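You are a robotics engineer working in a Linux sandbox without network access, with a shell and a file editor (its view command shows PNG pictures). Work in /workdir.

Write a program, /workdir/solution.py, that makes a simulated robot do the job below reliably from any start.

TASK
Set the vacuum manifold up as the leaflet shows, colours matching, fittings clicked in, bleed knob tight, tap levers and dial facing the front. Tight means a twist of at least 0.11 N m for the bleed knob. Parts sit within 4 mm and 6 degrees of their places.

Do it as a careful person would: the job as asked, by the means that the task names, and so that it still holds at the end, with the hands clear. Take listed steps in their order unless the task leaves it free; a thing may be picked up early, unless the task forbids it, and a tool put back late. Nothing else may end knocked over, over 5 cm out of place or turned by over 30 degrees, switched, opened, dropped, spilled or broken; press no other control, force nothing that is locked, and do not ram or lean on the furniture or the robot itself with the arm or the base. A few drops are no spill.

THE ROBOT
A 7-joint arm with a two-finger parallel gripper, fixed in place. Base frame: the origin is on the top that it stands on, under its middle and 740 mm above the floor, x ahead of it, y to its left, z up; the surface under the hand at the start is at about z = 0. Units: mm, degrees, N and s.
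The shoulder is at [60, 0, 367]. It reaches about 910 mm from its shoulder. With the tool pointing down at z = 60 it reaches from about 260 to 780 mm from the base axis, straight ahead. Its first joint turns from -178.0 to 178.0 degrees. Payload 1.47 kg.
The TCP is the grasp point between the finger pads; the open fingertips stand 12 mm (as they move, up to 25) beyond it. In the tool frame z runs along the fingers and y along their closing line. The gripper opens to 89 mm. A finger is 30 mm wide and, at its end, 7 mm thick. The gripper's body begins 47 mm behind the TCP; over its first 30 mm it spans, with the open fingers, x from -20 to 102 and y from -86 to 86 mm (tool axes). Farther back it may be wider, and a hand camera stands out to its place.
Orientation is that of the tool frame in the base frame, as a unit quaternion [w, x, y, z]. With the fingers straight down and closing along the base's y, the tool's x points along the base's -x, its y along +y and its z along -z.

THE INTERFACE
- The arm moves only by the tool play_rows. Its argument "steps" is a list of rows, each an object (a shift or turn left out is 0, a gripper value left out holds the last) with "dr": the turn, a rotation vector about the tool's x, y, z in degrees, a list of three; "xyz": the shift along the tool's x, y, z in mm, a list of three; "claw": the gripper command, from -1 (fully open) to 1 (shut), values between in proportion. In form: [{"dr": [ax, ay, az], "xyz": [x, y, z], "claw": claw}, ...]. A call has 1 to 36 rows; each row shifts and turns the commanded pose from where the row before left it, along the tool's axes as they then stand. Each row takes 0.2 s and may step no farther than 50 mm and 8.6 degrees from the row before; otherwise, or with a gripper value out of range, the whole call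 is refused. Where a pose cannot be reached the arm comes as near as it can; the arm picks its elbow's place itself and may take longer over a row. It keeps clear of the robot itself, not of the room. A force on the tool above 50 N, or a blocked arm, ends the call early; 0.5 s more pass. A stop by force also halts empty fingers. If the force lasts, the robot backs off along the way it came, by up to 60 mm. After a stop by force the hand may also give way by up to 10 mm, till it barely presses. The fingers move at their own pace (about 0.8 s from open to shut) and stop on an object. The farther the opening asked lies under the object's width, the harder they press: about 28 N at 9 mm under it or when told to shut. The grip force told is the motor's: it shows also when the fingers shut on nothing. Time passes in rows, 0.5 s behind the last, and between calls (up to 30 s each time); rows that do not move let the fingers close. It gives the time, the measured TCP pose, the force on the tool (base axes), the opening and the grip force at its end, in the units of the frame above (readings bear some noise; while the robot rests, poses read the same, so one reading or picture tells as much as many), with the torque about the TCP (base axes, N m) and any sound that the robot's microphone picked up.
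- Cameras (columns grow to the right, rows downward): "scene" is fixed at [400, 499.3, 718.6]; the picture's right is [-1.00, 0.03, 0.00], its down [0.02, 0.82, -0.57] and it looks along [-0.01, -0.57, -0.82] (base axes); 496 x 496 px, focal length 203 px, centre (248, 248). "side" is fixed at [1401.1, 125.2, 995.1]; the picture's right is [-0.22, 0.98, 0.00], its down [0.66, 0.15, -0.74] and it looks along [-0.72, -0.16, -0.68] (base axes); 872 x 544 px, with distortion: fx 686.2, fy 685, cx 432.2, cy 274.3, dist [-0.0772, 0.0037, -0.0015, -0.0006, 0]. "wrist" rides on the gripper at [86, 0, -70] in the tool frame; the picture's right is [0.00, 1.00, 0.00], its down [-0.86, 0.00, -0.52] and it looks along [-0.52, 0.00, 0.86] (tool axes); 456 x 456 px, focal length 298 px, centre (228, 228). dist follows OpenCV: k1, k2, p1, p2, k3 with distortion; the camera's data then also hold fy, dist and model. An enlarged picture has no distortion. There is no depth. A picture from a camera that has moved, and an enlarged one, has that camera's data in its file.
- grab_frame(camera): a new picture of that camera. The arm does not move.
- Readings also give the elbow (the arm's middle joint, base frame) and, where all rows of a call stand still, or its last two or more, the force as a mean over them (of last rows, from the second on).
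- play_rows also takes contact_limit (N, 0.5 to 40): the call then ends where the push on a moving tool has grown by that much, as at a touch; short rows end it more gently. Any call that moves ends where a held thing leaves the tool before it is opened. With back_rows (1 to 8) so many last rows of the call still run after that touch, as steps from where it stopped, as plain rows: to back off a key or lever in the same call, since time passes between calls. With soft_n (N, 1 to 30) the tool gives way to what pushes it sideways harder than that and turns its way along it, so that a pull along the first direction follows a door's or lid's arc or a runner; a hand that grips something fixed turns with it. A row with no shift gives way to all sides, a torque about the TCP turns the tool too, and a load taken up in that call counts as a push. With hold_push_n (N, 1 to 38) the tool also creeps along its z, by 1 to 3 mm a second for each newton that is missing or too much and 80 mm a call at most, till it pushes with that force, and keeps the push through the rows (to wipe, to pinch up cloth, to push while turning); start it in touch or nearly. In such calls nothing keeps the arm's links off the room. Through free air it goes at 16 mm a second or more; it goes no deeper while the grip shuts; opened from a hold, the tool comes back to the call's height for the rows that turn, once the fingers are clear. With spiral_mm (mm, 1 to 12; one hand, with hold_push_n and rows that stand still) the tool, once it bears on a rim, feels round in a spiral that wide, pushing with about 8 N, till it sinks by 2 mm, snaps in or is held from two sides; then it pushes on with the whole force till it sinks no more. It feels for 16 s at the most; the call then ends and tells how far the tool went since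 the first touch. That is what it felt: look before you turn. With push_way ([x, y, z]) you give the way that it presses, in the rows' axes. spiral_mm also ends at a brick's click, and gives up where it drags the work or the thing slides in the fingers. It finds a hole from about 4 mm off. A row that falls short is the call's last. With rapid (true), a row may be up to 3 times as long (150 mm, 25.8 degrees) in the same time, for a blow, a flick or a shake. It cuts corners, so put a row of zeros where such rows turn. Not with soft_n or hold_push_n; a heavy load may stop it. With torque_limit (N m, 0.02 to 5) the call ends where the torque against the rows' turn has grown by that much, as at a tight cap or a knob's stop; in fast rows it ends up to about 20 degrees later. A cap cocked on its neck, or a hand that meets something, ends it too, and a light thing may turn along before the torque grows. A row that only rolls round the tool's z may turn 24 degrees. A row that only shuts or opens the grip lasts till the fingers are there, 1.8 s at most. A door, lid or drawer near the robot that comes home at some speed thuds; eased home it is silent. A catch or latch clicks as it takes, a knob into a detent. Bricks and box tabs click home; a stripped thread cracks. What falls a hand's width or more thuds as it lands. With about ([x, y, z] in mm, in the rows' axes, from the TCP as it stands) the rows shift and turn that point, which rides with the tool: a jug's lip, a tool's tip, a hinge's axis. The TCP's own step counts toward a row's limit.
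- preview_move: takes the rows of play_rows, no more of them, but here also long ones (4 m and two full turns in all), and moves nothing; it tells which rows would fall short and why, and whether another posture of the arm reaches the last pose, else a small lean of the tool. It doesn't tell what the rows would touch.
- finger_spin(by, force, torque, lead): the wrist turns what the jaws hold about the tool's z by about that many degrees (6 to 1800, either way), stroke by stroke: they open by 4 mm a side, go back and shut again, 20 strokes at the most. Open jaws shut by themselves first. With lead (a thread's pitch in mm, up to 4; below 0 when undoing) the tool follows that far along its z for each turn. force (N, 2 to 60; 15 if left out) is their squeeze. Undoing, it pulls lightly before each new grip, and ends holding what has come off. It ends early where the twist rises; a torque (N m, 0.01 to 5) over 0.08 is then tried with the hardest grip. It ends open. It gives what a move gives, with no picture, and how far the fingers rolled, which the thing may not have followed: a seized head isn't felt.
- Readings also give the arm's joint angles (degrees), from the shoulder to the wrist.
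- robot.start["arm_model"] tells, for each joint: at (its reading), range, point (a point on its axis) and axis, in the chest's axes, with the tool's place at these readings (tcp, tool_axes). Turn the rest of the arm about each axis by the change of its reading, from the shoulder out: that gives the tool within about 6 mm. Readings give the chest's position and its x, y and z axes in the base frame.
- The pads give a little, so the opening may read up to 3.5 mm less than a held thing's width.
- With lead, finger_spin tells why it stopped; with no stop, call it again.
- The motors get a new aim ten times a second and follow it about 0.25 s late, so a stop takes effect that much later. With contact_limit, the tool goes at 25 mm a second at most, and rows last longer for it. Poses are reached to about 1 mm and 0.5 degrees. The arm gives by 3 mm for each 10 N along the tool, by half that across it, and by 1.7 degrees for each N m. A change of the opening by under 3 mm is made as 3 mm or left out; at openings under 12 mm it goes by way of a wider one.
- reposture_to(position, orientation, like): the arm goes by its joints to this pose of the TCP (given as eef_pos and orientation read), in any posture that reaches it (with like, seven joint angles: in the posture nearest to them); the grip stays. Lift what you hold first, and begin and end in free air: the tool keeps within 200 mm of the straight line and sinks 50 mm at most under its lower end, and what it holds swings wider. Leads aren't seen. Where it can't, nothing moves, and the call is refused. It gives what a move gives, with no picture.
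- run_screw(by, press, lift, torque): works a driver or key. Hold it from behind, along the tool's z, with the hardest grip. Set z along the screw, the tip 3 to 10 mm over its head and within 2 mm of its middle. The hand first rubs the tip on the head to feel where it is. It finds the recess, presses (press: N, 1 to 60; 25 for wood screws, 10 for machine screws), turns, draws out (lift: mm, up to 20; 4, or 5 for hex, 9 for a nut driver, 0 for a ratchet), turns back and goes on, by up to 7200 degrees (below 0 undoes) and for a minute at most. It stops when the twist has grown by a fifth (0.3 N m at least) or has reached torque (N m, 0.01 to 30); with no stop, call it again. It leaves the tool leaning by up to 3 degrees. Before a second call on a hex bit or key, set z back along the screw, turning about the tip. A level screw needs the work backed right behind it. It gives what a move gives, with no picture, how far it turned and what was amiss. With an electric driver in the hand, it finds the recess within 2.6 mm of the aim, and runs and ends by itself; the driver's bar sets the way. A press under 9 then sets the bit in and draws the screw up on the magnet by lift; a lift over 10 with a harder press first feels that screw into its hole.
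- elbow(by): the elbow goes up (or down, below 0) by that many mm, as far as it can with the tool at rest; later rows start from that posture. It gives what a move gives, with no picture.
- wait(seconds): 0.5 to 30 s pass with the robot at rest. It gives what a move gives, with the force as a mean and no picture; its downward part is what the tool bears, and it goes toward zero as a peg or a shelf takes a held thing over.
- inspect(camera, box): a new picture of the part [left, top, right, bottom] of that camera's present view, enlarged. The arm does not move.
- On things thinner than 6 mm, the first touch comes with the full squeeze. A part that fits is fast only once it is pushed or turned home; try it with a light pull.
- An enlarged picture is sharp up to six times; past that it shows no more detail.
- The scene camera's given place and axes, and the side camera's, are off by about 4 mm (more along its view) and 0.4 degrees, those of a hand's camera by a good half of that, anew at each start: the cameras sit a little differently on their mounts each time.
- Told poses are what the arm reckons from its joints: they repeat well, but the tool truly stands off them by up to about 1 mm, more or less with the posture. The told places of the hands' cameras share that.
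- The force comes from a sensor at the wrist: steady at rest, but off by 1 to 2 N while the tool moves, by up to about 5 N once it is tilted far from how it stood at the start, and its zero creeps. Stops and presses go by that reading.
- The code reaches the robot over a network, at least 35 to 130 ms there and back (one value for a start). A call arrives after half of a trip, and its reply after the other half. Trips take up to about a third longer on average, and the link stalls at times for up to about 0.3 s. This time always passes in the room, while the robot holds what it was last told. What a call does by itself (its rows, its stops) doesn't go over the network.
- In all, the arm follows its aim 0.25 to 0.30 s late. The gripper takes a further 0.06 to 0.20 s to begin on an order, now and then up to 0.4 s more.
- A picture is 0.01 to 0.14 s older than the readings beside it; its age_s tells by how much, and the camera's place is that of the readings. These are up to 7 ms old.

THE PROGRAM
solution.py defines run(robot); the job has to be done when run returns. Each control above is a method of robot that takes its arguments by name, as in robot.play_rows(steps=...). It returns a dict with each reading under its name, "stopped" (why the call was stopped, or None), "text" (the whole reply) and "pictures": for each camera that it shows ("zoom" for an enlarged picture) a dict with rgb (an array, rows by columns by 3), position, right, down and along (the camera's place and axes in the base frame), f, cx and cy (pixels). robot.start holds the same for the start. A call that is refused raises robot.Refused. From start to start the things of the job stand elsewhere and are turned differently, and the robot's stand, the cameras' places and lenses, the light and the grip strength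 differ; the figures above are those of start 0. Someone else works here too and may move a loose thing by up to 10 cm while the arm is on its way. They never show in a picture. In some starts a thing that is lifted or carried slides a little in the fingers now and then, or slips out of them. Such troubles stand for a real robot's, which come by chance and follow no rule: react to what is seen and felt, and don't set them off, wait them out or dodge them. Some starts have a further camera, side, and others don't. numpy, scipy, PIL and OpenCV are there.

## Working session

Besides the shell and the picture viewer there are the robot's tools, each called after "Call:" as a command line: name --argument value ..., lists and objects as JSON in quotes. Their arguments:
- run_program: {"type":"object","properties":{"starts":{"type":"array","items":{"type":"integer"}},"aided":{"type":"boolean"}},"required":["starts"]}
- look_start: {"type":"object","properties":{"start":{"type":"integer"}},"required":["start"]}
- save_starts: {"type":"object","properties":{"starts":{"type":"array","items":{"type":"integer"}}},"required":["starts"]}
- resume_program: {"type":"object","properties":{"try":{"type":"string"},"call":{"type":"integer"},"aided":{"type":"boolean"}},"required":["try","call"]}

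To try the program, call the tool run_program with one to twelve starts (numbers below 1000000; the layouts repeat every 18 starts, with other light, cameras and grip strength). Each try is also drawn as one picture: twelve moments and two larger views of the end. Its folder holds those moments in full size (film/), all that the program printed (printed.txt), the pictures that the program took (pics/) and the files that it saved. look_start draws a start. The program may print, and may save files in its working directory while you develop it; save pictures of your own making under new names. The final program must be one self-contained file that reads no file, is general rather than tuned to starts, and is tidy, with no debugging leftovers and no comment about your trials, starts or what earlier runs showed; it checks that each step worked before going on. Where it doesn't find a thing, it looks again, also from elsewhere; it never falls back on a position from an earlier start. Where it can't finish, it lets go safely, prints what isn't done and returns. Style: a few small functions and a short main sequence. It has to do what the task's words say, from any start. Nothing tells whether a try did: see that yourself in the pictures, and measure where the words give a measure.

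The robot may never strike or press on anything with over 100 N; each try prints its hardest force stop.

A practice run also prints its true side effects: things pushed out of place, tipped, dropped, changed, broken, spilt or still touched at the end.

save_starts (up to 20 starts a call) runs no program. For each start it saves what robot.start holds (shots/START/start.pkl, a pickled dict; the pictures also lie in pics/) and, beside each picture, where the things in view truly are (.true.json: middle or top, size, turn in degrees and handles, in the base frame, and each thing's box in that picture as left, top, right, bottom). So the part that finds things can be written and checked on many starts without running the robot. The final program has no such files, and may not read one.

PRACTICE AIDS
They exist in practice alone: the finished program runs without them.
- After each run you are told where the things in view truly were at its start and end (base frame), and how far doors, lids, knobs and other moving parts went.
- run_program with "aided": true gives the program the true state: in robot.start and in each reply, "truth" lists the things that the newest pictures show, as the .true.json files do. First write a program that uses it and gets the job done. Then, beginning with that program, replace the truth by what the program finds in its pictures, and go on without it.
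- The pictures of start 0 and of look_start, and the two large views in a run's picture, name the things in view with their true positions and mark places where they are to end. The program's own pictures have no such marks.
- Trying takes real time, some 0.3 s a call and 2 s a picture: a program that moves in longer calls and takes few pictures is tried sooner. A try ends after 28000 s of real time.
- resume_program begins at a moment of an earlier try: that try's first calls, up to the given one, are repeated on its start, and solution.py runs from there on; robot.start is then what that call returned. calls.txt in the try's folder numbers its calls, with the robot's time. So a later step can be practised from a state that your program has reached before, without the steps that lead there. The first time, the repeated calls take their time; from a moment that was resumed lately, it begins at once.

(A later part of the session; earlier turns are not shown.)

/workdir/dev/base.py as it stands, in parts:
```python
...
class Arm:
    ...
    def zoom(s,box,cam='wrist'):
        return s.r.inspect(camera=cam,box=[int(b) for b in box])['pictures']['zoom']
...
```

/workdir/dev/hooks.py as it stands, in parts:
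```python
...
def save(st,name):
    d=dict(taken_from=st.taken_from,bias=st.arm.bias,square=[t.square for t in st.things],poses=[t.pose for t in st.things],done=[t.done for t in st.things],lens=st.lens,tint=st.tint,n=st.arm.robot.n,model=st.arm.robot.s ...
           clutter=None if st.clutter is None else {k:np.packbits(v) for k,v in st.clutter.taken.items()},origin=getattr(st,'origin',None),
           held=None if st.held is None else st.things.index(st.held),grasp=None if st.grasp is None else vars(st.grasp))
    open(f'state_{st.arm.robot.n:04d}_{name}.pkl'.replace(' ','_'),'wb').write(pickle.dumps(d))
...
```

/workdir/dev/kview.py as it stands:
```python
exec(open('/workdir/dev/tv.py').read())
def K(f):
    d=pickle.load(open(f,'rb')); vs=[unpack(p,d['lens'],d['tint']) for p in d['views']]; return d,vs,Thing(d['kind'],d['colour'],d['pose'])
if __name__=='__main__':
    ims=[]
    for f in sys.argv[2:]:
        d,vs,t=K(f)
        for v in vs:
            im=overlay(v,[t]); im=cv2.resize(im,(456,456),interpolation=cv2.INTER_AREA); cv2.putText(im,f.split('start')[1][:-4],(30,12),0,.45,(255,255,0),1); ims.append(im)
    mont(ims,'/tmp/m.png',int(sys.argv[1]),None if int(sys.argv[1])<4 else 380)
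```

Call:
run_program --starts '[82,83,85,86,87,88,89,91]'

```text
start 82: the program ran to its end; ended at 2472 s after 1482 calls; force stops 0; side effects: none; picture: runs/053_start82/film.png
truly, at the start (base frame, mm): vial carrier middle [95.0, 314.0, 38.0], turned 86.0 degrees; manifold lid middle [209.0, 236.0, 22.0], turned 90.0 degrees; red vial middle [377.0, 379.0, 30.0], turned -71.0 degrees; yellow vial middle [624.0, 375.0, 30.0], turned -143.0 degrees; green vial middle [511.0, 389.0, 30.0], turned -71.0 degrees; blue vial middle [618.0, -4.0, 30.0], turned -177.0 degrees; red tap middle [650.0, 311.0, 28.0], turned 0.0 degrees; red cartridge middle [557.0, 112.0, 9.0], turned 107.0 degrees; yellow tap middle [650.0, 259.0, 28.0], turned 0.0 degrees; yellow cartridge middle [697.0, 376.0, 9.0], turned -157.0 degrees; green tap middle [650.0, 207.0, 28.0], turned 0.0 degrees; green cartridge middle [690.0, 127.0, 9.0], turned 120.0 degrees; blue tap middle [650.0, 155.0, 28.0], turned 0.0 degrees; blue cartridge middle [440.0, 381.0, 9.0], turned 156.0 degrees; brass hose nipple middle [518.0, 345.0, 8.0], turned 149.0 degrees; small dial gauge middle [647.0, 93.0, 11.0], turned 68.0 degrees
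truly, at the end (base frame, mm): vial carrier middle [400.0, 280.0, 55.0], turned 0.0 degrees; manifold lid middle [399.0, 281.0, 99.0], turned 0.0 degrees; red vial middle [319.0, 280.0, 51.0], turned -25.0 degrees; yellow vial middle [363.0, 281.0, 51.0], turned -71.0 degrees; green vial middle [436.0, 281.0, 51.0], turned -19.0 degrees; blue vial middle [480.0, 281.0, 51.0], turned -75.0 degrees; red tap middle [319.0, 276.0, 130.0], turned 0.0 degrees; red cartridge middle [319.0, 281.0, 175.0], turned 105.0 degrees; yellow tap middle [363.0, 276.0, 130.0], turned 1.0 degrees; yellow cartridge middle [363.0, 282.0, 175.0], turned 34.0 degrees; green tap middle [435.0, 276.0, 130.0], turned 1.0 degrees; green cartridge middle [435.0, 281.0, 175.0], turned 87.0 degrees; blue tap middle [479.0, 276.0, 130.0], turned 0.0 degrees; blue cartridge middle [478.0, 281.0, 175.0], turned -8.0 degrees; brass hose nipple middle [334.0, 217.0, 45.0], turned -61.0 degrees; small dial gauge middle [400.0, 216.0, 53.0], turned 0.0 degrees
The manifold is set up.

start 83: the program ran to its end; ended at 2736 s after 1705 calls; force stops 1, the hardest at 50 N; side effects: none; picture: runs/053_start83/film.png
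truly, at the start (base frame, mm): vial carrier middle [44.0, 384.0, 38.0], turned 93.0 degrees; manifold lid middle [165.0, 216.0, 22.0], turned 91.0 degrees; red vial middle [366.0, 378.0, 30.0], turned -54.0 degrees; yellow vial middle [583.0, 103.0, 30.0], turned 18.0 degrees; green vial middle [738.0, 142.0, 30.0], turned 108.0 degrees; blue vial middle [460.0, 30.0, 30.0], turned 7.0 degrees; red tap middle [604.0, 313.0, 28.0], turned 2.0 degrees; red cartridge middle [475.0, 357.0, 9.0], turned -7.0 degrees; yellow tap middle [575.0, 264.0, 7.0], turned 172.0 degrees; yellow cartridge middle [762.0, 274.0, 9.0], turned 154.0 degrees; green tap middle [607.0, 209.0, 28.0], turned 2.0 degrees; green cartridge middle [628.0, 388.0, 9.0], turned -143.0 degrees; blue tap middle [608.0, 157.0, 28.0], turned 2.0 degrees; blue cartridge middle [717.0, 297.0, 9.0], turned -77.0 degrees; brass hose nipple middle [394.0, 81.0, 8.0], turned -149.0 degrees; small dial gauge middle [523.0, 28.0, 11.0], turned -128.0 degrees
truly, at the end (base frame, mm): vial carrier middle [350.0, 282.0, 55.0], turned 0.0 degrees; manifold lid middle [349.0, 282.0, 99.0], turned 0.0 degrees; red vial middle [269.0, 282.0, 51.0], turned -10.0 degrees; yellow vial middle [314.0, 282.0, 51.0], turned 96.0 degrees; green vial middle [386.0, 282.0, 51.0], turned -177.0 degrees; blue vial middle [430.0, 282.0, 51.0], turned 83.0 degrees; red tap middle [269.0, 277.0, 130.0], turned 0.0 degrees; red cartridge middle [269.0, 282.0, 175.0], turned 38.0 degrees; yellow tap middle [313.0, 277.0, 130.0], turned -1.0 degrees; yellow cartridge middle [312.0, 282.0, 175.0], turned 67.0 degrees; green tap middle [385.0, 277.0, 130.0], turned 0.0 degrees; green cartridge middle [384.0, 282.0, 175.0],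 turned 128.0 degrees; blue tap middle [429.0, 277.0, 130.0], turned 0.0 degrees; blue cartridge middle [428.0, 281.0, 175.0], turned 39.0 degrees; brass hose nipple middle [284.0, 217.0, 45.0], turned -95.0 degrees; small dial gauge middle [350.0, 217.0, 53.0], turned 0.0 degrees
Setback: the arm was held up (the held thing left the tool; the commanded pose is now the measured one).
Setback: the arm was held up (the held thing left the tool; the commanded pose is now the measured one).
The manifold is set up.

start 85: the program ran to its end; ended at 2321 s after 1491 calls; force stops 2, the hardest at 50 N; side effects: none; picture: runs/053_start85/film.png
truly, at the start (base frame, mm): vial carrier middle [212.0, 137.0, 38.0], turned 36.0 degrees; manifold lid middle [295.0, 89.0, 22.0], turned 47.0 degrees; red vial middle [409.0, 83.0, 30.0], turned 86.0 degrees; yellow vial middle [692.0, -333.0, 30.0], turned 43.0 degrees; green vial middle [754.0, -360.0, 30.0], turned 62.0 degrees; blue vial middle [590.0, -51.0, 30.0], turned 177.0 degrees; red tap middle [658.0, -178.0, 28.0], turned -43.0 degrees; red cartridge middle [772.0, -197.0, 9.0], turned -12.0 degrees; yellow tap middle [623.0, -217.0, 28.0], turned -43.0 degrees; yellow cartridge middle [412.0, -272.0, 9.0], turned 57.0 degrees; green tap middle [588.0, -255.0, 28.0], turned -43.0 degrees; green cartridge middle [498.0, -417.0, 8.0], turned 109.0 degrees; blue tap middle [528.0, -322.0, 7.0], turned 48.0 degrees; blue cartridge middle [747.0, -272.0, 9.0], turned 76.0 degrees; brass hose nipple middle [442.0, -227.0, 8.0], turned 78.0 degrees; small dial gauge middle [534.0, -1.0, 11.0], turned -43.0 degrees
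truly, at the end (base frame, mm): vial carrier middle [447.0, -48.0, 55.0], turned -45.0 degrees; manifold lid middle [446.0, -47.0, 99.0], turned -45.0 degrees; red vial middle [390.0, 9.0, 51.0], turned 103.0 degrees; yellow vial middle [421.0, -23.0, 51.0], turned 34.0 degrees; green vial middle [472.0, -73.0, 51.0], turned -41.0 degrees; blue vial middle [503.0, -104.0, 51.0], turned -133.0 degrees; red tap middle [386.0, 6.0, 130.0], turned -45.0 degrees; red cartridge middle [390.0, 10.0, 175.0], turned 45.0 degrees; yellow tap middle [417.0, -25.0, 130.0], turned -45.0 degrees; yellow cartridge middle [421.0, -21.0, 175.0], turned 45.0 degrees; green tap middle [468.0, -76.0, 130.0], turned -45.0 degrees; green cartridge middle [471.0, -72.0, 175.0], turned 22.0 degrees; blue tap middle [499.0, -107.0, 130.0], turned -45.0 degrees; blue cartridge middle [502.0, -103.0, 175.0], turned 24.0 degrees; brass hose nipple middle [354.0, -47.0, 45.0], turned -106.0 degrees; small dial gauge middle [401.0, -94.0, 53.0], turned -45.0 degrees
The manifold is set up.

start 86: the program ran to its end; ended at 2240 s after 1447 calls; force stops 0; side effects: none; picture: runs/053_start86/film.png
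truly, at the start (base frame, mm): vial carrier middle [253.0, -760.0, 38.0], turned -179.0 degrees; manifold lid middle [167.0, -653.0, 22.0], turned 177.0 degrees; red vial middle [-116.0, -185.0, 30.0], turned 43.0 degrees; yellow vial middle [301.0, -13.0, 30.0], turned 153.0 degrees; green vial middle [24.0, -343.0, 30.0], turned 138.0 degrees; blue vial middle [258.0, -587.0, 30.0], turned 41.0 degrees; red tap middle [58.0, -191.0, 28.0], turned 89.0 degrees; red cartridge middle [338.0, -381.0, 9.0], turned 77.0 degrees; yellow tap middle [110.0, -192.0, 28.0], turned 89.0 degrees; yellow cartridge middle [292.0, -180.0, 9.0], turned 95.0 degrees; green tap middle [162.0, -193.0, 28.0], turned 89.0 degrees; green cartridge middle [259.0, -22.0, 9.0], turned 57.0 degrees; blue tap middle [214.0, -194.0, 28.0], turned 89.0 degrees; blue cartridge middle [255.0, -213.0, 9.0], turned -119.0 degrees; brass hose nipple middle [294.0, -344.0, 8.0], turned 156.0 degrees; small dial gauge middle [378.0, -518.0, 11.0], turned 166.0 degrees
truly, at the end (base frame, mm): vial carrier middle [118.0, -451.0, 55.0], turned 90.0 degrees; manifold lid middle [118.0, -448.0, 99.0], turned 90.0 degrees; red vial middle [118.0, -531.0, 51.0], turned 163.0 degrees; yellow vial middle [118.0, -486.0, 51.0], turned 155.0 degrees; green vial middle [118.0, -415.0, 51.0], turned -91.0 degrees; blue vial middle [117.0, -370.0, 51.0], turned 117.0 degrees; red tap middle [123.0, -528.0, 130.0], turned 90.0 degrees; red cartridge middle [118.0, -528.0, 175.0], turned 180.0 degrees; yellow tap middle [123.0, -484.0, 130.0], turned 90.0 degrees; yellow cartridge middle [118.0, -484.0, 175.0], turned 167.0 degrees; green tap middle [123.0, -412.0, 130.0], turned 89.0 degrees; green cartridge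 middle [118.0, -412.0, 175.0], turned -12.0 degrees; blue tap middle [123.0, -368.0, 130.0], turned 90.0 degrees; blue cartridge middle [118.0, -367.0, 175.0], turned -16.0 degrees; brass hose nipple middle [183.0, -515.0, 45.0], turned 75.0 degrees; small dial gauge middle [183.0, -449.0, 53.0], turned 90.0 degrees
Setback: the fingers did not shut on the nipple as they should.
The manifold is set up.

start 87: the program ran to its end; ended at 1752 s after 1055 calls; force stops 0; side effects: none; picture: runs/053_start87/film.png
truly, at the start (base frame, mm): vial carrier middle [54.0, 411.0, 38.0], turned 89.0 degrees; manifold lid middle [138.0, 341.0, 22.0], turned 87.0 degrees; red vial middle [755.0, 295.0, 30.0], turned 122.0 degrees; yellow vial middle [241.0, 123.0, 30.0], turned 51.0 degrees; green vial middle [374.0, 406.0, 30.0], turned -43.0 degrees; blue vial middle [537.0, 119.0, 30.0], turned 70.0 degrees; red tap middle [594.0, 371.0, 28.0], turned -2.0 degrees; red cartridge middle [736.0, 163.0, 9.0], turned -25.0 degrees; yellow tap middle [593.0, 319.0, 28.0], turned -2.0 degrees; yellow cartridge middle [635.0, 291.0, 8.0], turned 170.0 degrees; green tap middle [591.0, 267.0, 28.0], turned -2.0 degrees; green cartridge middle [705.0, 396.0, 9.0], turned 99.0 degrees; blue tap middle [589.0, 215.0, 28.0], turned -2.0 degrees; blue cartridge middle [708.0, 322.0, 9.0], turned -105.0 degrees; brass hose nipple middle [294.0, 154.0, 8.0], turned -85.0 degrees; small dial gauge middle [441.0, 86.0, 11.0], turned 157.0 degrees
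truly, at the end (base frame, mm): vial carrier middle [351.0, 332.0, 55.0], turned 1.0 degrees; manifold lid middle [350.0, 333.0, 99.0], turned 0.0 degrees; red vial middle [271.0, 332.0, 51.0], turned -174.0 degrees; yellow vial middle [314.0, 332.0, 51.0], turned 121.0 degrees; green vial middle [386.0, 332.0, 51.0], turned -20.0 degrees; blue vial middle [431.0, 333.0, 51.0], turned 142.0 degrees; red tap middle [594.0, 371.0, 28.0], turned -2.0 degrees; red cartridge middle [736.0, 163.0, 9.0], turned -25.0 degrees; yellow tap middle [593.0, 319.0, 28.0], turned -2.0 degrees; yellow cartridge middle [635.0, 291.0, 8.0], turned 170.0 degrees; green tap middle [591.0, 267.0, 28.0], turned -2.0 degrees; green cartridge middle [705.0, 396.0, 9.0], turned 99.0 degrees; blue tap middle [589.0, 215.0, 28.0], turned -2.0 degrees; blue cartridge middle [708.0, 322.0, 9.0], turned -105.0 degrees; brass hose nipple middle [285.0, 267.0, 45.0], turned -60.0 degrees; small dial gauge middle [351.0, 268.0, 53.0], turned 0.0 degrees
Not done: gauge, red tap, yellow tap, green tap, blue tap, red cartridge, yellow cartridge, green cartridge, blue cartridge

start 88: the program ran to its end; ended at 2427 s after 1516 calls; force stops 0; side effects: none; picture: runs/053_start88/film.png
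truly, at the start (base frame, mm): vial carrier middle [131.0, 331.0, 38.0], turned 87.0 degrees; manifold lid middle [213.0, 242.0, 22.0], turned 96.0 degrees; red vial middle [583.0, 435.0, 30.0], turned -21.0 degrees; yellow vial middle [426.0, 57.0, 30.0], turned -92.0 degrees; green vial middle [488.0, 80.0, 30.0], turned -146.0 degrees; blue vial middle [787.0, 398.0, 30.0], turned 110.0 degrees; red tap middle [661.0, 255.0, 28.0], turned -3.0 degrees; red cartridge middle [796.0, 338.0, 9.0], turned -37.0 degrees; yellow tap middle [659.0, 203.0, 28.0], turned -3.0 degrees; yellow cartridge middle [654.0, 318.0, 8.0], turned 42.0 degrees; green tap middle [656.0, 151.0, 28.0], turned -3.0 degrees; green cartridge middle [542.0, 426.0, 9.0], turned -2.0 degrees; blue tap middle [653.0, 99.0, 28.0], turned -3.0 degrees; blue cartridge middle [798.0, 239.0, 9.0], turned 2.0 degrees; brass hose nipple middle [430.0, 423.0, 8.0], turned -168.0 degrees; small dial gauge middle [387.0, 126.0, 11.0], turned -63.0 degrees
truly, at the end (base frame, mm): vial carrier middle [399.0, 332.0, 55.0], turned 180.0 degrees; manifold lid middle [399.0, 332.0, 99.0], turned 0.0 degrees; red vial middle [319.0, 332.0, 51.0], turned 26.0 degrees; yellow vial middle [362.0, 332.0, 51.0], turned 0.0 degrees; green vial middle [436.0, 331.0, 51.0], turned -65.0 degrees; blue vial middle [478.0, 331.0, 51.0], turned 157.0 degrees; red tap middle [319.0, 328.0, 130.0], turned 0.0 degrees; red cartridge middle [319.0, 333.0, 175.0], turned 83.0 degrees; yellow tap middle [363.0, 328.0, 130.0], turned 1.0 degrees; yellow cartridge middle [363.0, 332.0, 175.0], turned -7.0 degrees; green tap middle [435.0, 327.0, 130.0], turned 1.0 degrees; green cartridge middle [435.0, 332.0, 175.0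], turned 69.0 degrees; blue tap middle [479.0, 327.0, 130.0], turned 0.0 degrees; blue cartridge middle [478.0, 332.0, 175.0], turned -30.0 degrees; brass hose nipple middle [333.0, 267.0, 45.0], turned -62.0 degrees; small dial gauge middle [399.0, 267.0, 53.0], turned 0.0 degrees
The manifold is set up.

start 89: the program ran to its end; ended at 2578 s after 1596 calls; force stops 0; side effects: none; picture: runs/053_start89/film.png
truly, at the start (base frame, mm): vial carrier middle [-8.0, 308.0, 38.0], turned 93.0 degrees; manifold lid middle [116.0, 297.0, 22.0], turned 90.0 degrees; red vial middle [571.0, 132.0, 30.0], turned 34.0 degrees; yellow vial middle [581.0, 485.0, 30.0], turned 129.0 degrees; green vial middle [399.0, 194.0, 30.0], turned 20.0 degrees; blue vial middle [498.0, 66.0, 30.0], turned 17.0 degrees; red tap middle [536.0, 356.0, 28.0], turned 1.0 degrees; red cartridge middle [652.0, 231.0, 9.0], turned -93.0 degrees; yellow tap middle [537.0, 304.0, 28.0], turned 1.0 degrees; yellow cartridge middle [658.0, 432.0, 9.0], turned 0.0 degrees; green tap middle [538.0, 252.0, 28.0], turned 1.0 degrees; green cartridge middle [697.0, 275.0, 9.0], turned -178.0 degrees; blue tap middle [539.0, 200.0, 28.0], turned 1.0 degrees; blue cartridge middle [438.0, 103.0, 9.0], turned 87.0 degrees; brass hose nipple middle [262.0, 422.0, 8.0], turned -77.0 degrees; small dial gauge middle [326.0, 146.0, 11.0], turned 57.0 degrees
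truly, at the end (base frame, mm): vial carrier middle [299.0, 332.0, 55.0], turned -180.0 degrees; manifold lid middle [299.0, 332.0, 99.0], turned 0.0 degrees; red vial middle [219.0, 333.0, 51.0], turned 114.0 degrees; yellow vial middle [263.0, 332.0, 51.0], turned -175.0 degrees; green vial middle [335.0, 333.0, 51.0], turned 79.0 degrees; blue vial middle [379.0, 333.0, 51.0], turned 91.0 degrees; red tap middle [219.0, 327.0, 130.0], turned 0.0 degrees; red cartridge middle [218.0, 332.0, 175.0], turned 53.0 degrees; yellow tap middle [263.0, 327.0, 130.0], turned 3.0 degrees; yellow cartridge middle [262.0, 333.0, 175.0], turned 65.0 degrees; green tap middle [335.0, 327.0, 130.0], turned 1.0 degrees; green cartridge middle [334.0, 332.0, 175.0], turned 53.0 degrees; blue tap middle [379.0, 327.0, 130.0], turned 1.0 degrees; blue cartridge middle [378.0, 332.0, 175.0], turned 85.0 degrees; brass hose nipple middle [234.0, 267.0, 45.0], turned -95.0 degrees; small dial gauge middle [300.0, 267.0, 53.0], turned 0.0 degrees
Setback: the hand was held up (stopped in row 4: the force on the tool changed by as much as was asked; the commanded pose now lies on the row's line, as far along as the tool got).
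Setback: the fingers did not shut on the carrier as they should.
The manifold is set up.

start 91: the program ran to its end; ended at 2405 s after 1520 calls; force stops 0; side effects: none; picture: runs/053_start91/film.png
truly, at the start (base frame, mm): vial carrier middle [268.0, 253.0, 38.0], turned 51.0 degrees; manifold lid middle [293.0, 132.0, 22.0], turned 48.0 degrees; red vial middle [520.0, 61.0, 30.0], turned -35.0 degrees; yellow vial middle [793.0, -235.0, 30.0], turned 6.0 degrees; green vial middle [570.0, 14.0, 30.0], turned -136.0 degrees; blue vial middle [320.0, -213.0, 30.0], turned -61.0 degrees; red tap middle [620.0, -186.0, 28.0], turned -41.0 degrees; red cartridge middle [382.0, -157.0, 9.0], turned 108.0 degrees; yellow tap middle [585.0, -225.0, 28.0], turned -41.0 degrees; yellow cartridge middle [449.0, -157.0, 9.0], turned 161.0 degrees; green tap middle [551.0, -264.0, 28.0], turned -41.0 degrees; green cartridge middle [743.0, -125.0, 9.0], turned -84.0 degrees; blue tap middle [520.0, -338.0, 11.0], turned 88.0 degrees; blue cartridge middle [451.0, -269.0, 9.0], turned 74.0 degrees; brass hose nipple middle [423.0, 143.0, 8.0], turned -117.0 degrees; small dial gauge middle [284.0, -99.0, 11.0], turned -111.0 degrees
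truly, at the end (base frame, mm): vial carrier middle [446.0, 23.0, 55.0], turned -45.0 degrees; manifold lid middle [445.0, 23.0, 99.0], turned -46.0 degrees; red vial middle [389.0, 78.0, 51.0], turned -24.0 degrees; yellow vial middle [420.0, 49.0, 51.0], turned -145.0 degrees; green vial middle [472.0, -2.0, 51.0], turned -107.0 degrees; blue vial middle [503.0, -34.0, 51.0], turned 20.0 degrees; red tap middle [385.0, 76.0, 130.0], turned -46.0 degrees; red cartridge middle [389.0, 80.0, 175.0], turned 45.0 degrees; yellow tap middle [416.0, 45.0, 130.0], turned -46.0 degrees; yellow cartridge middle [419.0, 48.0, 175.0], turned -31.0 degrees; green tap middle [466.0, -7.0, 130.0], turned -45.0 degrees; green cartridge middle [470.0, -3.0, 175.0], turned 15.0 degrees; blue tap middle [497.0, -38.0, 130.0], turned -46.0 degrees; blue cartridge middle [500.0, -35.0, 175.0], turned 14.0 degrees; brass hose nipple middle [354.0, 24.0, 45.0], turned -97.0 degrees; small dial gauge middle [401.0, -23.0, 53.0], turned -45.0 degrees
Setback: the hand was held up (stopped in row 3: the held thing left the tool; the commanded pose is now the measured one).
The manifold is set up.
```

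```bash
cd /workdir; ls runs/053_start87 runs/053_start87/pics | tail -90 | tr '\n' ' '; echo; awk '{print $1,$2,$4}' runs/053_start87/calls.txt | tail -150 | awk '{printf "%s ", substr($3,1,4) (($3=="inspect")?"#"$1:"")}'; echo; tail -3 runs/053_start87/calls.txt; grep -n finger_spin runs/053_start87/calls.txt | tail -1
```

```text
564_zoom.json 564_zoom.png 576_zoom.json 576_zoom.png 579_zoom.json 579_zoom.png 584_zoom.json 584_zoom.png 589_zoom.json 589_zoom.png 594_zoom.json 594_zoom.png 604_zoom.json 604_zoom.png 620_zoom.json 620_zoom.png 626_zoom.json 626_zoom.png 644_zoom.json 644_zoom.png 651_zoom.json 651_zoom.png 655_zoom.json 655_zoom.png 660_zoom.json 660_zoom.png 664_zoom.json 664_zoom.png 669_zoom.json 669_zoom.png 679_zoom.json 679_zoom.png 690_zoom.json 690_zoom.png 704_zoom.json 704_zoom.png 710_zoom.json 710_zoom.png 726_zoom.json 726_zoom.png 732_zoom.json 732_zoom.png 748_zoom.json 748_zoom.png 754_zoom.json 754_zoom.png 769_zoom.json 769_zoom.png 775_zoom.json 775_zoom.png 791_zoom.json 791_zoom.png 797_zoom.json 797_zoom.png 812_zoom.json 812_zoom.png 818_zoom.json 818_zoom.png 834_zoom.json 834_zoom.png 840_zoom.json 840_zoom.png 855_zoom.json 855_zoom.png 861_zoom.json 861_zoom.png 876_zoom.json 876_zoom.png 882_zoom.json 882_zoom.png 898_zoom.json 898_zoom.png 904_zoom.json 904_zoom.png 919_zoom.json 919_zoom.png 925_zoom.json 925_zoom.png 941_zoom.json 941_zoom.png 947_zoom.json 947_zoom.png 966_zoom.json 966_zoom.png 972_zoom.json 972_zoom.png 988_zoom.json 988_zoom.png 994_zoom.json 994_zoom.png 
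insp#906 repo repo repo repo wait insp#912 play repo play play play play play play play play repo repo repo repo wait insp#928 repo repo repo repo wait insp#934 play repo play play play play play play play play repo repo repo repo wait insp#950 repo repo repo repo wait insp#956 play repo play play play play play play play play repo repo repo repo wait insp#972 repo repo repo repo wait insp#978 play repo play play play play play play play play repo repo repo repo wait insp#994 repo repo repo repo wait insp#1000 play repo play play play play play play play play repo repo repo repo wait insp#1016 repo repo repo repo wait insp#1022 play repo play play play play play play play play repo repo repo repo wait insp#1038 repo repo repo repo wait insp#1044 play repo play play play play play play play play play 
1053 1749.6 s play_rows
1054 1751.0 s play_rows
1055 1752.4 s play_rows
467:467 904.2 s finger_spin
```

View /workdir/runs/053_start87/film.png

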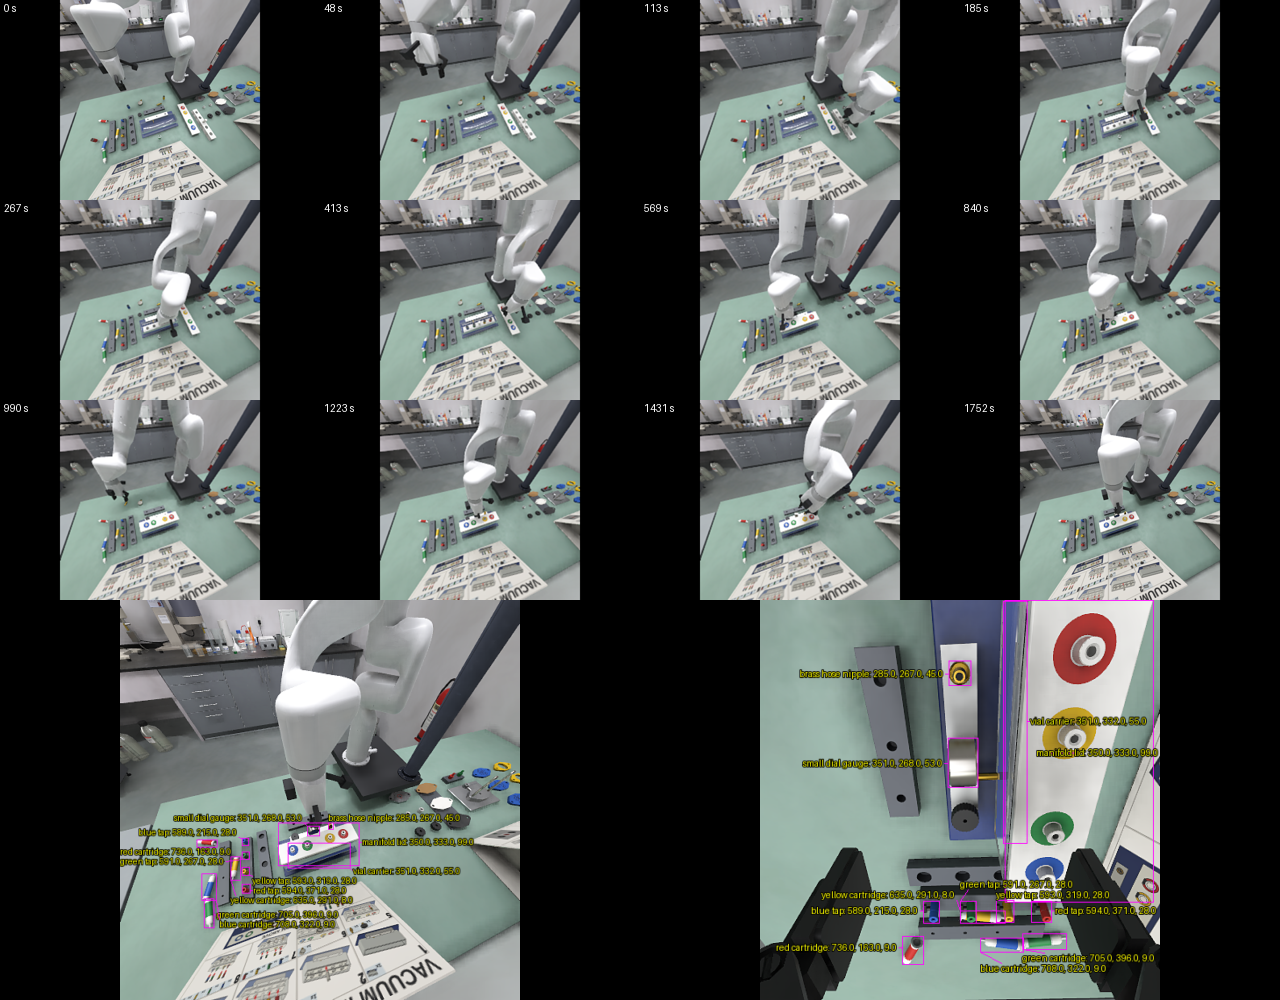

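```bash
cd /workdir && cat dev/lib.py | head -60; ls runs/053_start87/pics/*.png | sed 's/.*\///' | sort -n | tr '\n' ' '; echo; grep -n inspect runs/053_start87/calls.txt | awk '{printf "%s ", $1}' | sed 's/[0-9]*://g'; echo; cat runs/053_start87/pics/994_zoom.json; sed -n 590,700p runs/053_start87/calls.txt | awk '{printf "%s:%.1f%s ", $1, $2-p, substr($4,1,1); p=$2}'
```

```text
__name__='lib'
for _f in ('reach','near'): exec(open(f'/workdir/dev/{_f}.py').read())
000_scene.png 000_side.png 000_wrist.png 007_zoom.png 008_zoom.png 009_zoom.png 010_zoom.png 012_zoom.png 013_zoom.png 014_zoom.png 015_zoom.png 019_zoom.png 025_zoom.png 030_zoom.png 038_zoom.png 042_zoom.png 043_zoom.png 044_zoom.png 045_zoom.png 050_zoom.png 051_zoom.png 052_zoom.png 053_zoom.png 058_zoom.png 059_zoom.png 060_zoom.png 061_zoom.png 064_zoom.png 065_zoom.png 066_zoom.png 067_zoom.png 071_zoom.png 072_zoom.png 073_zoom.png 074_zoom.png 077_zoom.png 078_zoom.png 079_zoom.png 080_zoom.png 085_zoom.png 089_zoom.png 092_zoom.png 096_zoom.png 101_zoom.png 111_zoom.png 124_zoom.png 127_zoom.png 132_zoom.png 136_zoom.png 141_zoom.png 144_zoom.png 150_zoom.png 162_zoom.png 179_zoom.png 182_zoom.png 186_zoom.png 194_zoom.png 202_zoom.png 211_zoom.png 226_zoom.png 230_zoom.png 233_zoom.png 238_zoom.png 244_zoom.png 254_zoom.png 267_zoom.png 272_zoom.png 276_zoom.png 282_zoom.png 289_zoom.png 299_zoom.png 311_zoom.png 316_zoom.png 319_zoom.png 322_zoom.png 328_zoom.png 338_zoom.png 348_zoom.png 351_zoom.png 355_zoom.png 360_zoom.png 366_zoom.png 371_zoom.png 377_zoom.png 387_zoom.png 399_zoom.png 405_zoom.png 526_zoom.png 531_zoom.png 538_zoom.png 541_zoom.png 544_zoom.png 548_zoom.png 555_zoom.png 564_zoom.png 576_zoom.png 579_zoom.png 584_zoom.png 589_zoom.png 594_zoom.png 604_zoom.png 620_zoom.png 626_zoom.png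 644_zoom.png 651_zoom.png 655_zoom.png 660_zoom.png 664_zoom.png 669_zoom.png 679_zoom.png 690_zoom.png 704_zoom.png 710_zoom.png 726_zoom.png 732_zoom.png 748_zoom.png 754_zoom.png 769_zoom.png 775_zoom.png 791_zoom.png 797_zoom.png 812_zoom.png 818_zoom.png 834_zoom.png 840_zoom.png 855_zoom.png 861_zoom.png 876_zoom.png 882_zoom.png 898_zoom.png 904_zoom.png 919_zoom.png 925_zoom.png 941_zoom.png 947_zoom.png 966_zoom.png 972_zoom.png 988_zoom.png 994_zoom.png 1011_zoom.png 1017_zoom.png 1033_zoom.png 1039_zoom.png 1055_zoom.png 1062_zoom.png 1078_zoom.png 1084_zoom.png 1100_zoom.png 1106_zoom.png 
6 7 8 9 11 12 13 14 17 22 26 33 36 37 38 39 43 44 45 46 50 51 52 53 56 57 58 59 62 63 64 65 68 69 70 71 75 78 81 84 88 96 107 110 114 118 122 125 130 140 155 158 162 169 176 184 198 201 204 209 214 223 235 240 244 249 256 265 276 281 284 287 292 302 311 314 318 323 328 333 339 348 360 365 476 481 488 491 494 497 504 513 524 527 532 537 542 552 567 573 591 597 601 606 610 615 625 636 649 655 671 677 692 698 713 719 734 740 755 761 776 782 797 803 818 824 839 845 860 866 881 887 906 912 928 934 950 956 972 978 994 1000 1016 1022 1038 1044 
{"position": [212.0, 269.6, 221.0], "right": [-0.3834, 0.8691, -0.3127], "down": [0.5663, 0.4885, 0.6639], "along": [0.7297, 0.0775, -0.6794], "f": 828.7, "cx": 228.0, "cy": 347.6, "age_s": 0.02}590:1091.6w 591:0.1i 592:2.0r 593:1.7r 594:1.8r 595:1.7r 596:1.1w 597:0.0i 598:0.9p 599:1.7r 600:1.0w 601:0.1i 602:1.8r 603:1.6r 604:1.7r 605:1.0w 606:0.1i 607:3.4r 608:1.6r 609:1.1w 610:0.0i 611:1.8r 612:1.6r 613:1.6r 614:1.1w 615:0.0i 616:4.6p 617:1.8r 618:1.7r 619:1.6r 620:1.7r 621:1.7r 622:1.6r 623:1.7r 624:1.1w 625:0.0i 626:4.0p 627:1.6p 628:1.7p 629:1.2p 630:1.7p 631:1.6r 632:1.5r 633:1.6r 634:0.8p 635:1.1w 636:0.1i 637:4.5p 638:1.6p 639:4.2p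 640:0.9p 641:1.5p 642:0.9p 643:1.6p 644:1.0p 645:1.2p 646:1.1p 647:1.7r 648:1.0w 649:0.1i 650:2.0r 651:1.7r 652:1.7r 653:1.8r 654:1.0w 655:0.1i 656:2.5p 657:1.6r 658:1.5r 659:1.5r 660:2.1p 661:1.4p 662:1.2p 663:1.8p 664:0.8p 665:1.4p 666:1.3p 667:1.0p 668:1.6p 669:1.8r 670:1.1w 671:0.0i 672:1.8r 673:1.6r 674:1.5r 675:1.7r 676:1.0w 677:0.1i 678:3.3p 679:1.6r 680:2.2p 681:1.4p 682:1.1p 683:3.2p 684:0.8p 685:1.0p 686:1.6p 687:1.0p 688:1.4p 689:1.7r 690:1.5r 691:1.1w 692:0.1i 693:1.7r 694:1.6r 695:1.5r 696:1.5r 697:1.1w 698:0.1i 699:3.4p 700:1.7r 
```

```bash
cd /workdir && python3 - <<'P'
from PIL import Image, ImageDraw
import glob,os
fs=sorted(glob.glob('runs/053_start87/pics/*zoom.png'),key=lambda f:int(os.path.basename(f).split('_')[0]))
fs=[f for f in fs if 670<int(os.path.basename(f).split('_')[0])<760]
m=Image.new('RGB',(1600,800))
for i,f in enumerate(fs[:8]):
    im=Image.open(f).convert('RGB').resize((400,400)); ImageDraw.Draw(im).text((5,5),os.path.basename(f),fill='yellow'); m.paste(im,(400*(i%4),400*(i//4)))
m.save('/tmp/m2.png')
P
```

```text
(no output)
```

View /tmp/m2.png

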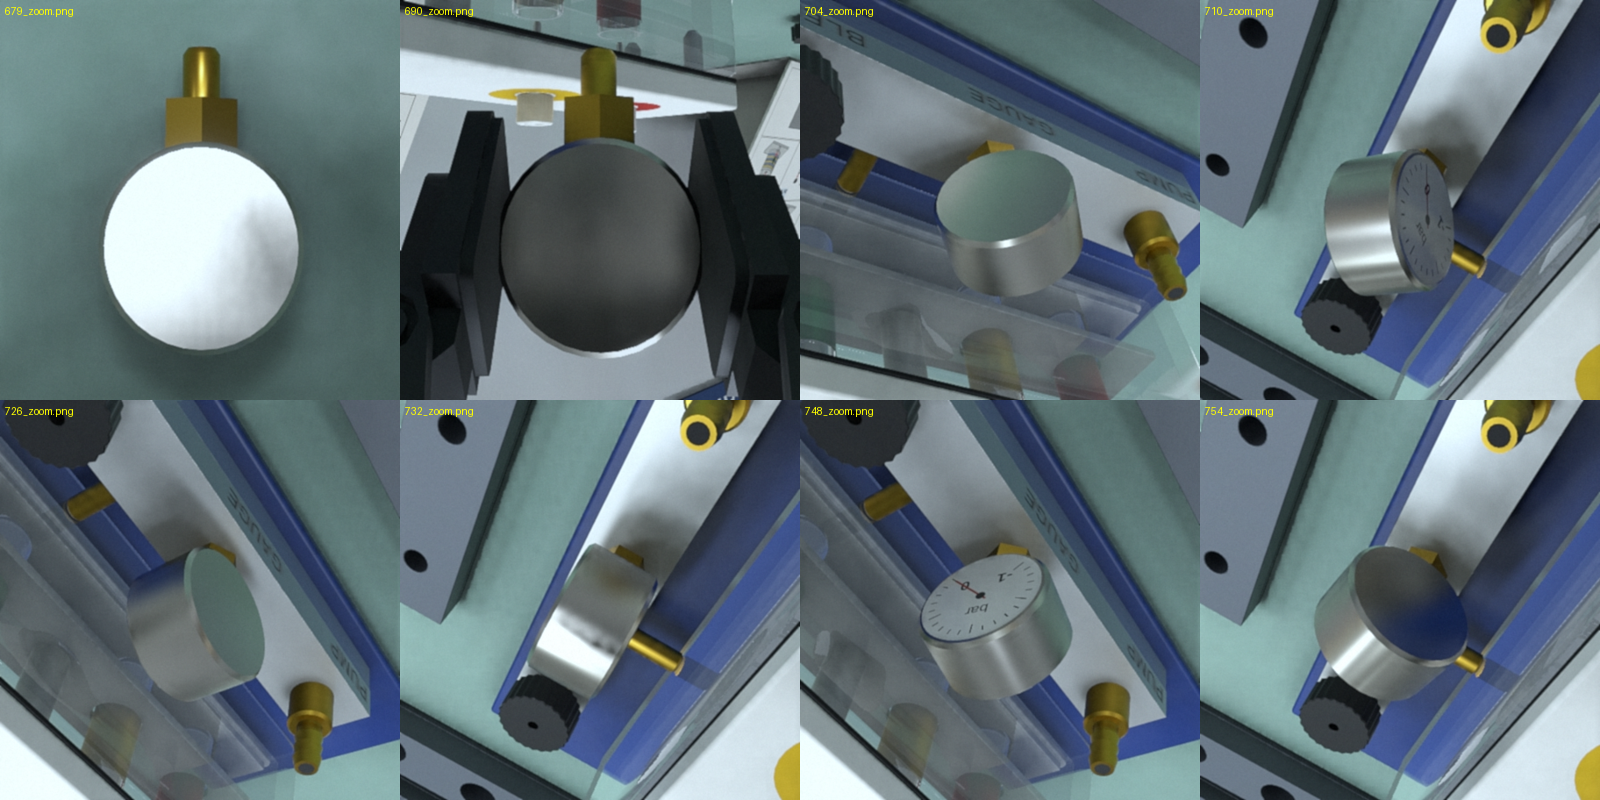

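```bash
cd /workdir && python3 - <<'P'
from PIL import Image, ImageDraw
import glob,os
fs=sorted(glob.glob('runs/053_start87/pics/*zoom.png'),key=lambda f:int(os.path.basename(f).split('_')[0]))
fs=[f for f in fs if 760<int(os.path.basename(f).split('_')[0])]
print(len(fs))
m=Image.new('RGB',(1600,800))
for i,f in enumerate(fs[:32]):
    im=Image.open(f).convert('RGB').resize((200,200)); ImageDraw.Draw(im).text((5,5),os.path.basename(f),fill='yellow'); m.paste(im,(200*(i%8),200*(i//8)))
m.save('/tmp/m2.png')
P
sed -n 699,1055p runs/053_start87/calls.txt | awk '{ if ($4=="play_rows") printf "%.1f ", $2-p; if ($4=="inspect") {k++; if (k%2==0) printf "\n#%s: ", $1}; p=$2}'; echo; cat dev/reach.py | head -50
```

```text
32
1250.3 2.2 1.4 1.2 2.6 0.8 1.6 1.6 0.9 1.4 
#719: 3.1 2.1 1.5 1.2 3.2 0.8 1.2 1.6 0.9 1.4 
#740: 2.8 2.1 1.6 1.2 2.6 0.8 1.2 1.5 1.0 1.6 
#761: 3.1 2.1 1.4 1.2 3.2 0.9 1.4 1.4 0.9 1.4 
#782: 2.9 2.1 1.4 1.2 2.6 0.8 1.0 1.6 0.9 1.4 
#803: 2.9 2.1 1.4 1.2 3.2 0.7 1.0 1.4 1.0 1.4 
#824: 2.9 2.1 1.4 1.2 2.6 0.8 1.0 1.4 0.9 1.4 
#845: 2.7 2.1 1.6 1.2 3.2 0.7 1.2 1.6 1.0 1.4 
#866: 2.8 2.1 1.4 1.2 2.6 0.8 1.0 1.5 1.0 1.4 
#887: 3.0 2.4 2.2 0.8 0.7 0.8 0.8 0.9 0.8 0.8 1.4 1.8 1.5 
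#912: 3.0 2.1 1.5 1.2 0.9 1.0 1.6 1.0 1.4 
#934: 3.1 2.2 1.3 1.2 0.9 1.0 1.4 1.0 1.5 
#956: 2.7 2.1 1.4 1.2 0.8 1.1 1.6 1.0 1.4 
#978: 3.3 2.0 1.6 1.4 0.9 1.0 1.6 1.0 1.4 
#1000: 2.5 2.1 1.6 1.2 0.9 1.0 1.6 1.0 1.5 
#1022: 3.0 2.1 1.4 1.2 1.1 1.2 1.6 0.9 1.4 
#1044: 3.0 2.1 1.6 1.2 0.8 1.2 1.6 1.0 1.4 1.4 
exec(open('/workdir/dev/kview.py').read().split("if __name__")[0])
from collections import Counter
def why(s,t):
    room=s.cluttered_room(t); C=Counter(); G=list(grasps(t))
    for c,g in G:
        pose=t.pose@g.tool; cl=clearance(room,t,g,TAKING)[1]
        w='blocked' if not cl else 'ik' if s.arm.posture(pose) is None else 'arm' if room.posture(pose) is None else 'rise' if not access(room,t,g,TAKING)[1] else 'OK'
        C[w,g.width]+=1
    r=t.middle()-s.arm.shoulder; print(t,t.middle().round(),'r %.0f'%np.hypot(*r[:2]),'axis vs radial %.0f'%wrap(heading(t.pose[:3,2])-heading(r)),dict(C))
if __name__=='__main__':
    s=fullstate('038_start7','green_cartridge'); why(s,s.part('cartridge','green'))
    s=fullstate('038_start12','red_cartridge'); why(s,s.part('cartridge','red')); why(s,s.part('cartridge','green'))
    for tilt in (0,15,30,38,45,52,60,70):
        for flip in (0,180):
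            best=0
            for r in range(700,900,4):
                pose=shift(60+r,0,2)@turn(Y,180-tilt)@turn(Z,flip)@shift(0,0,-24); pose=raised(pose,1.3-hand_floor(pose,20))
                j=s.arm.posture(pose)
                if j is not None: best=(r,j.round(),apply(pose,(0,0,15)).round())
            print(tilt,flip,best)
```

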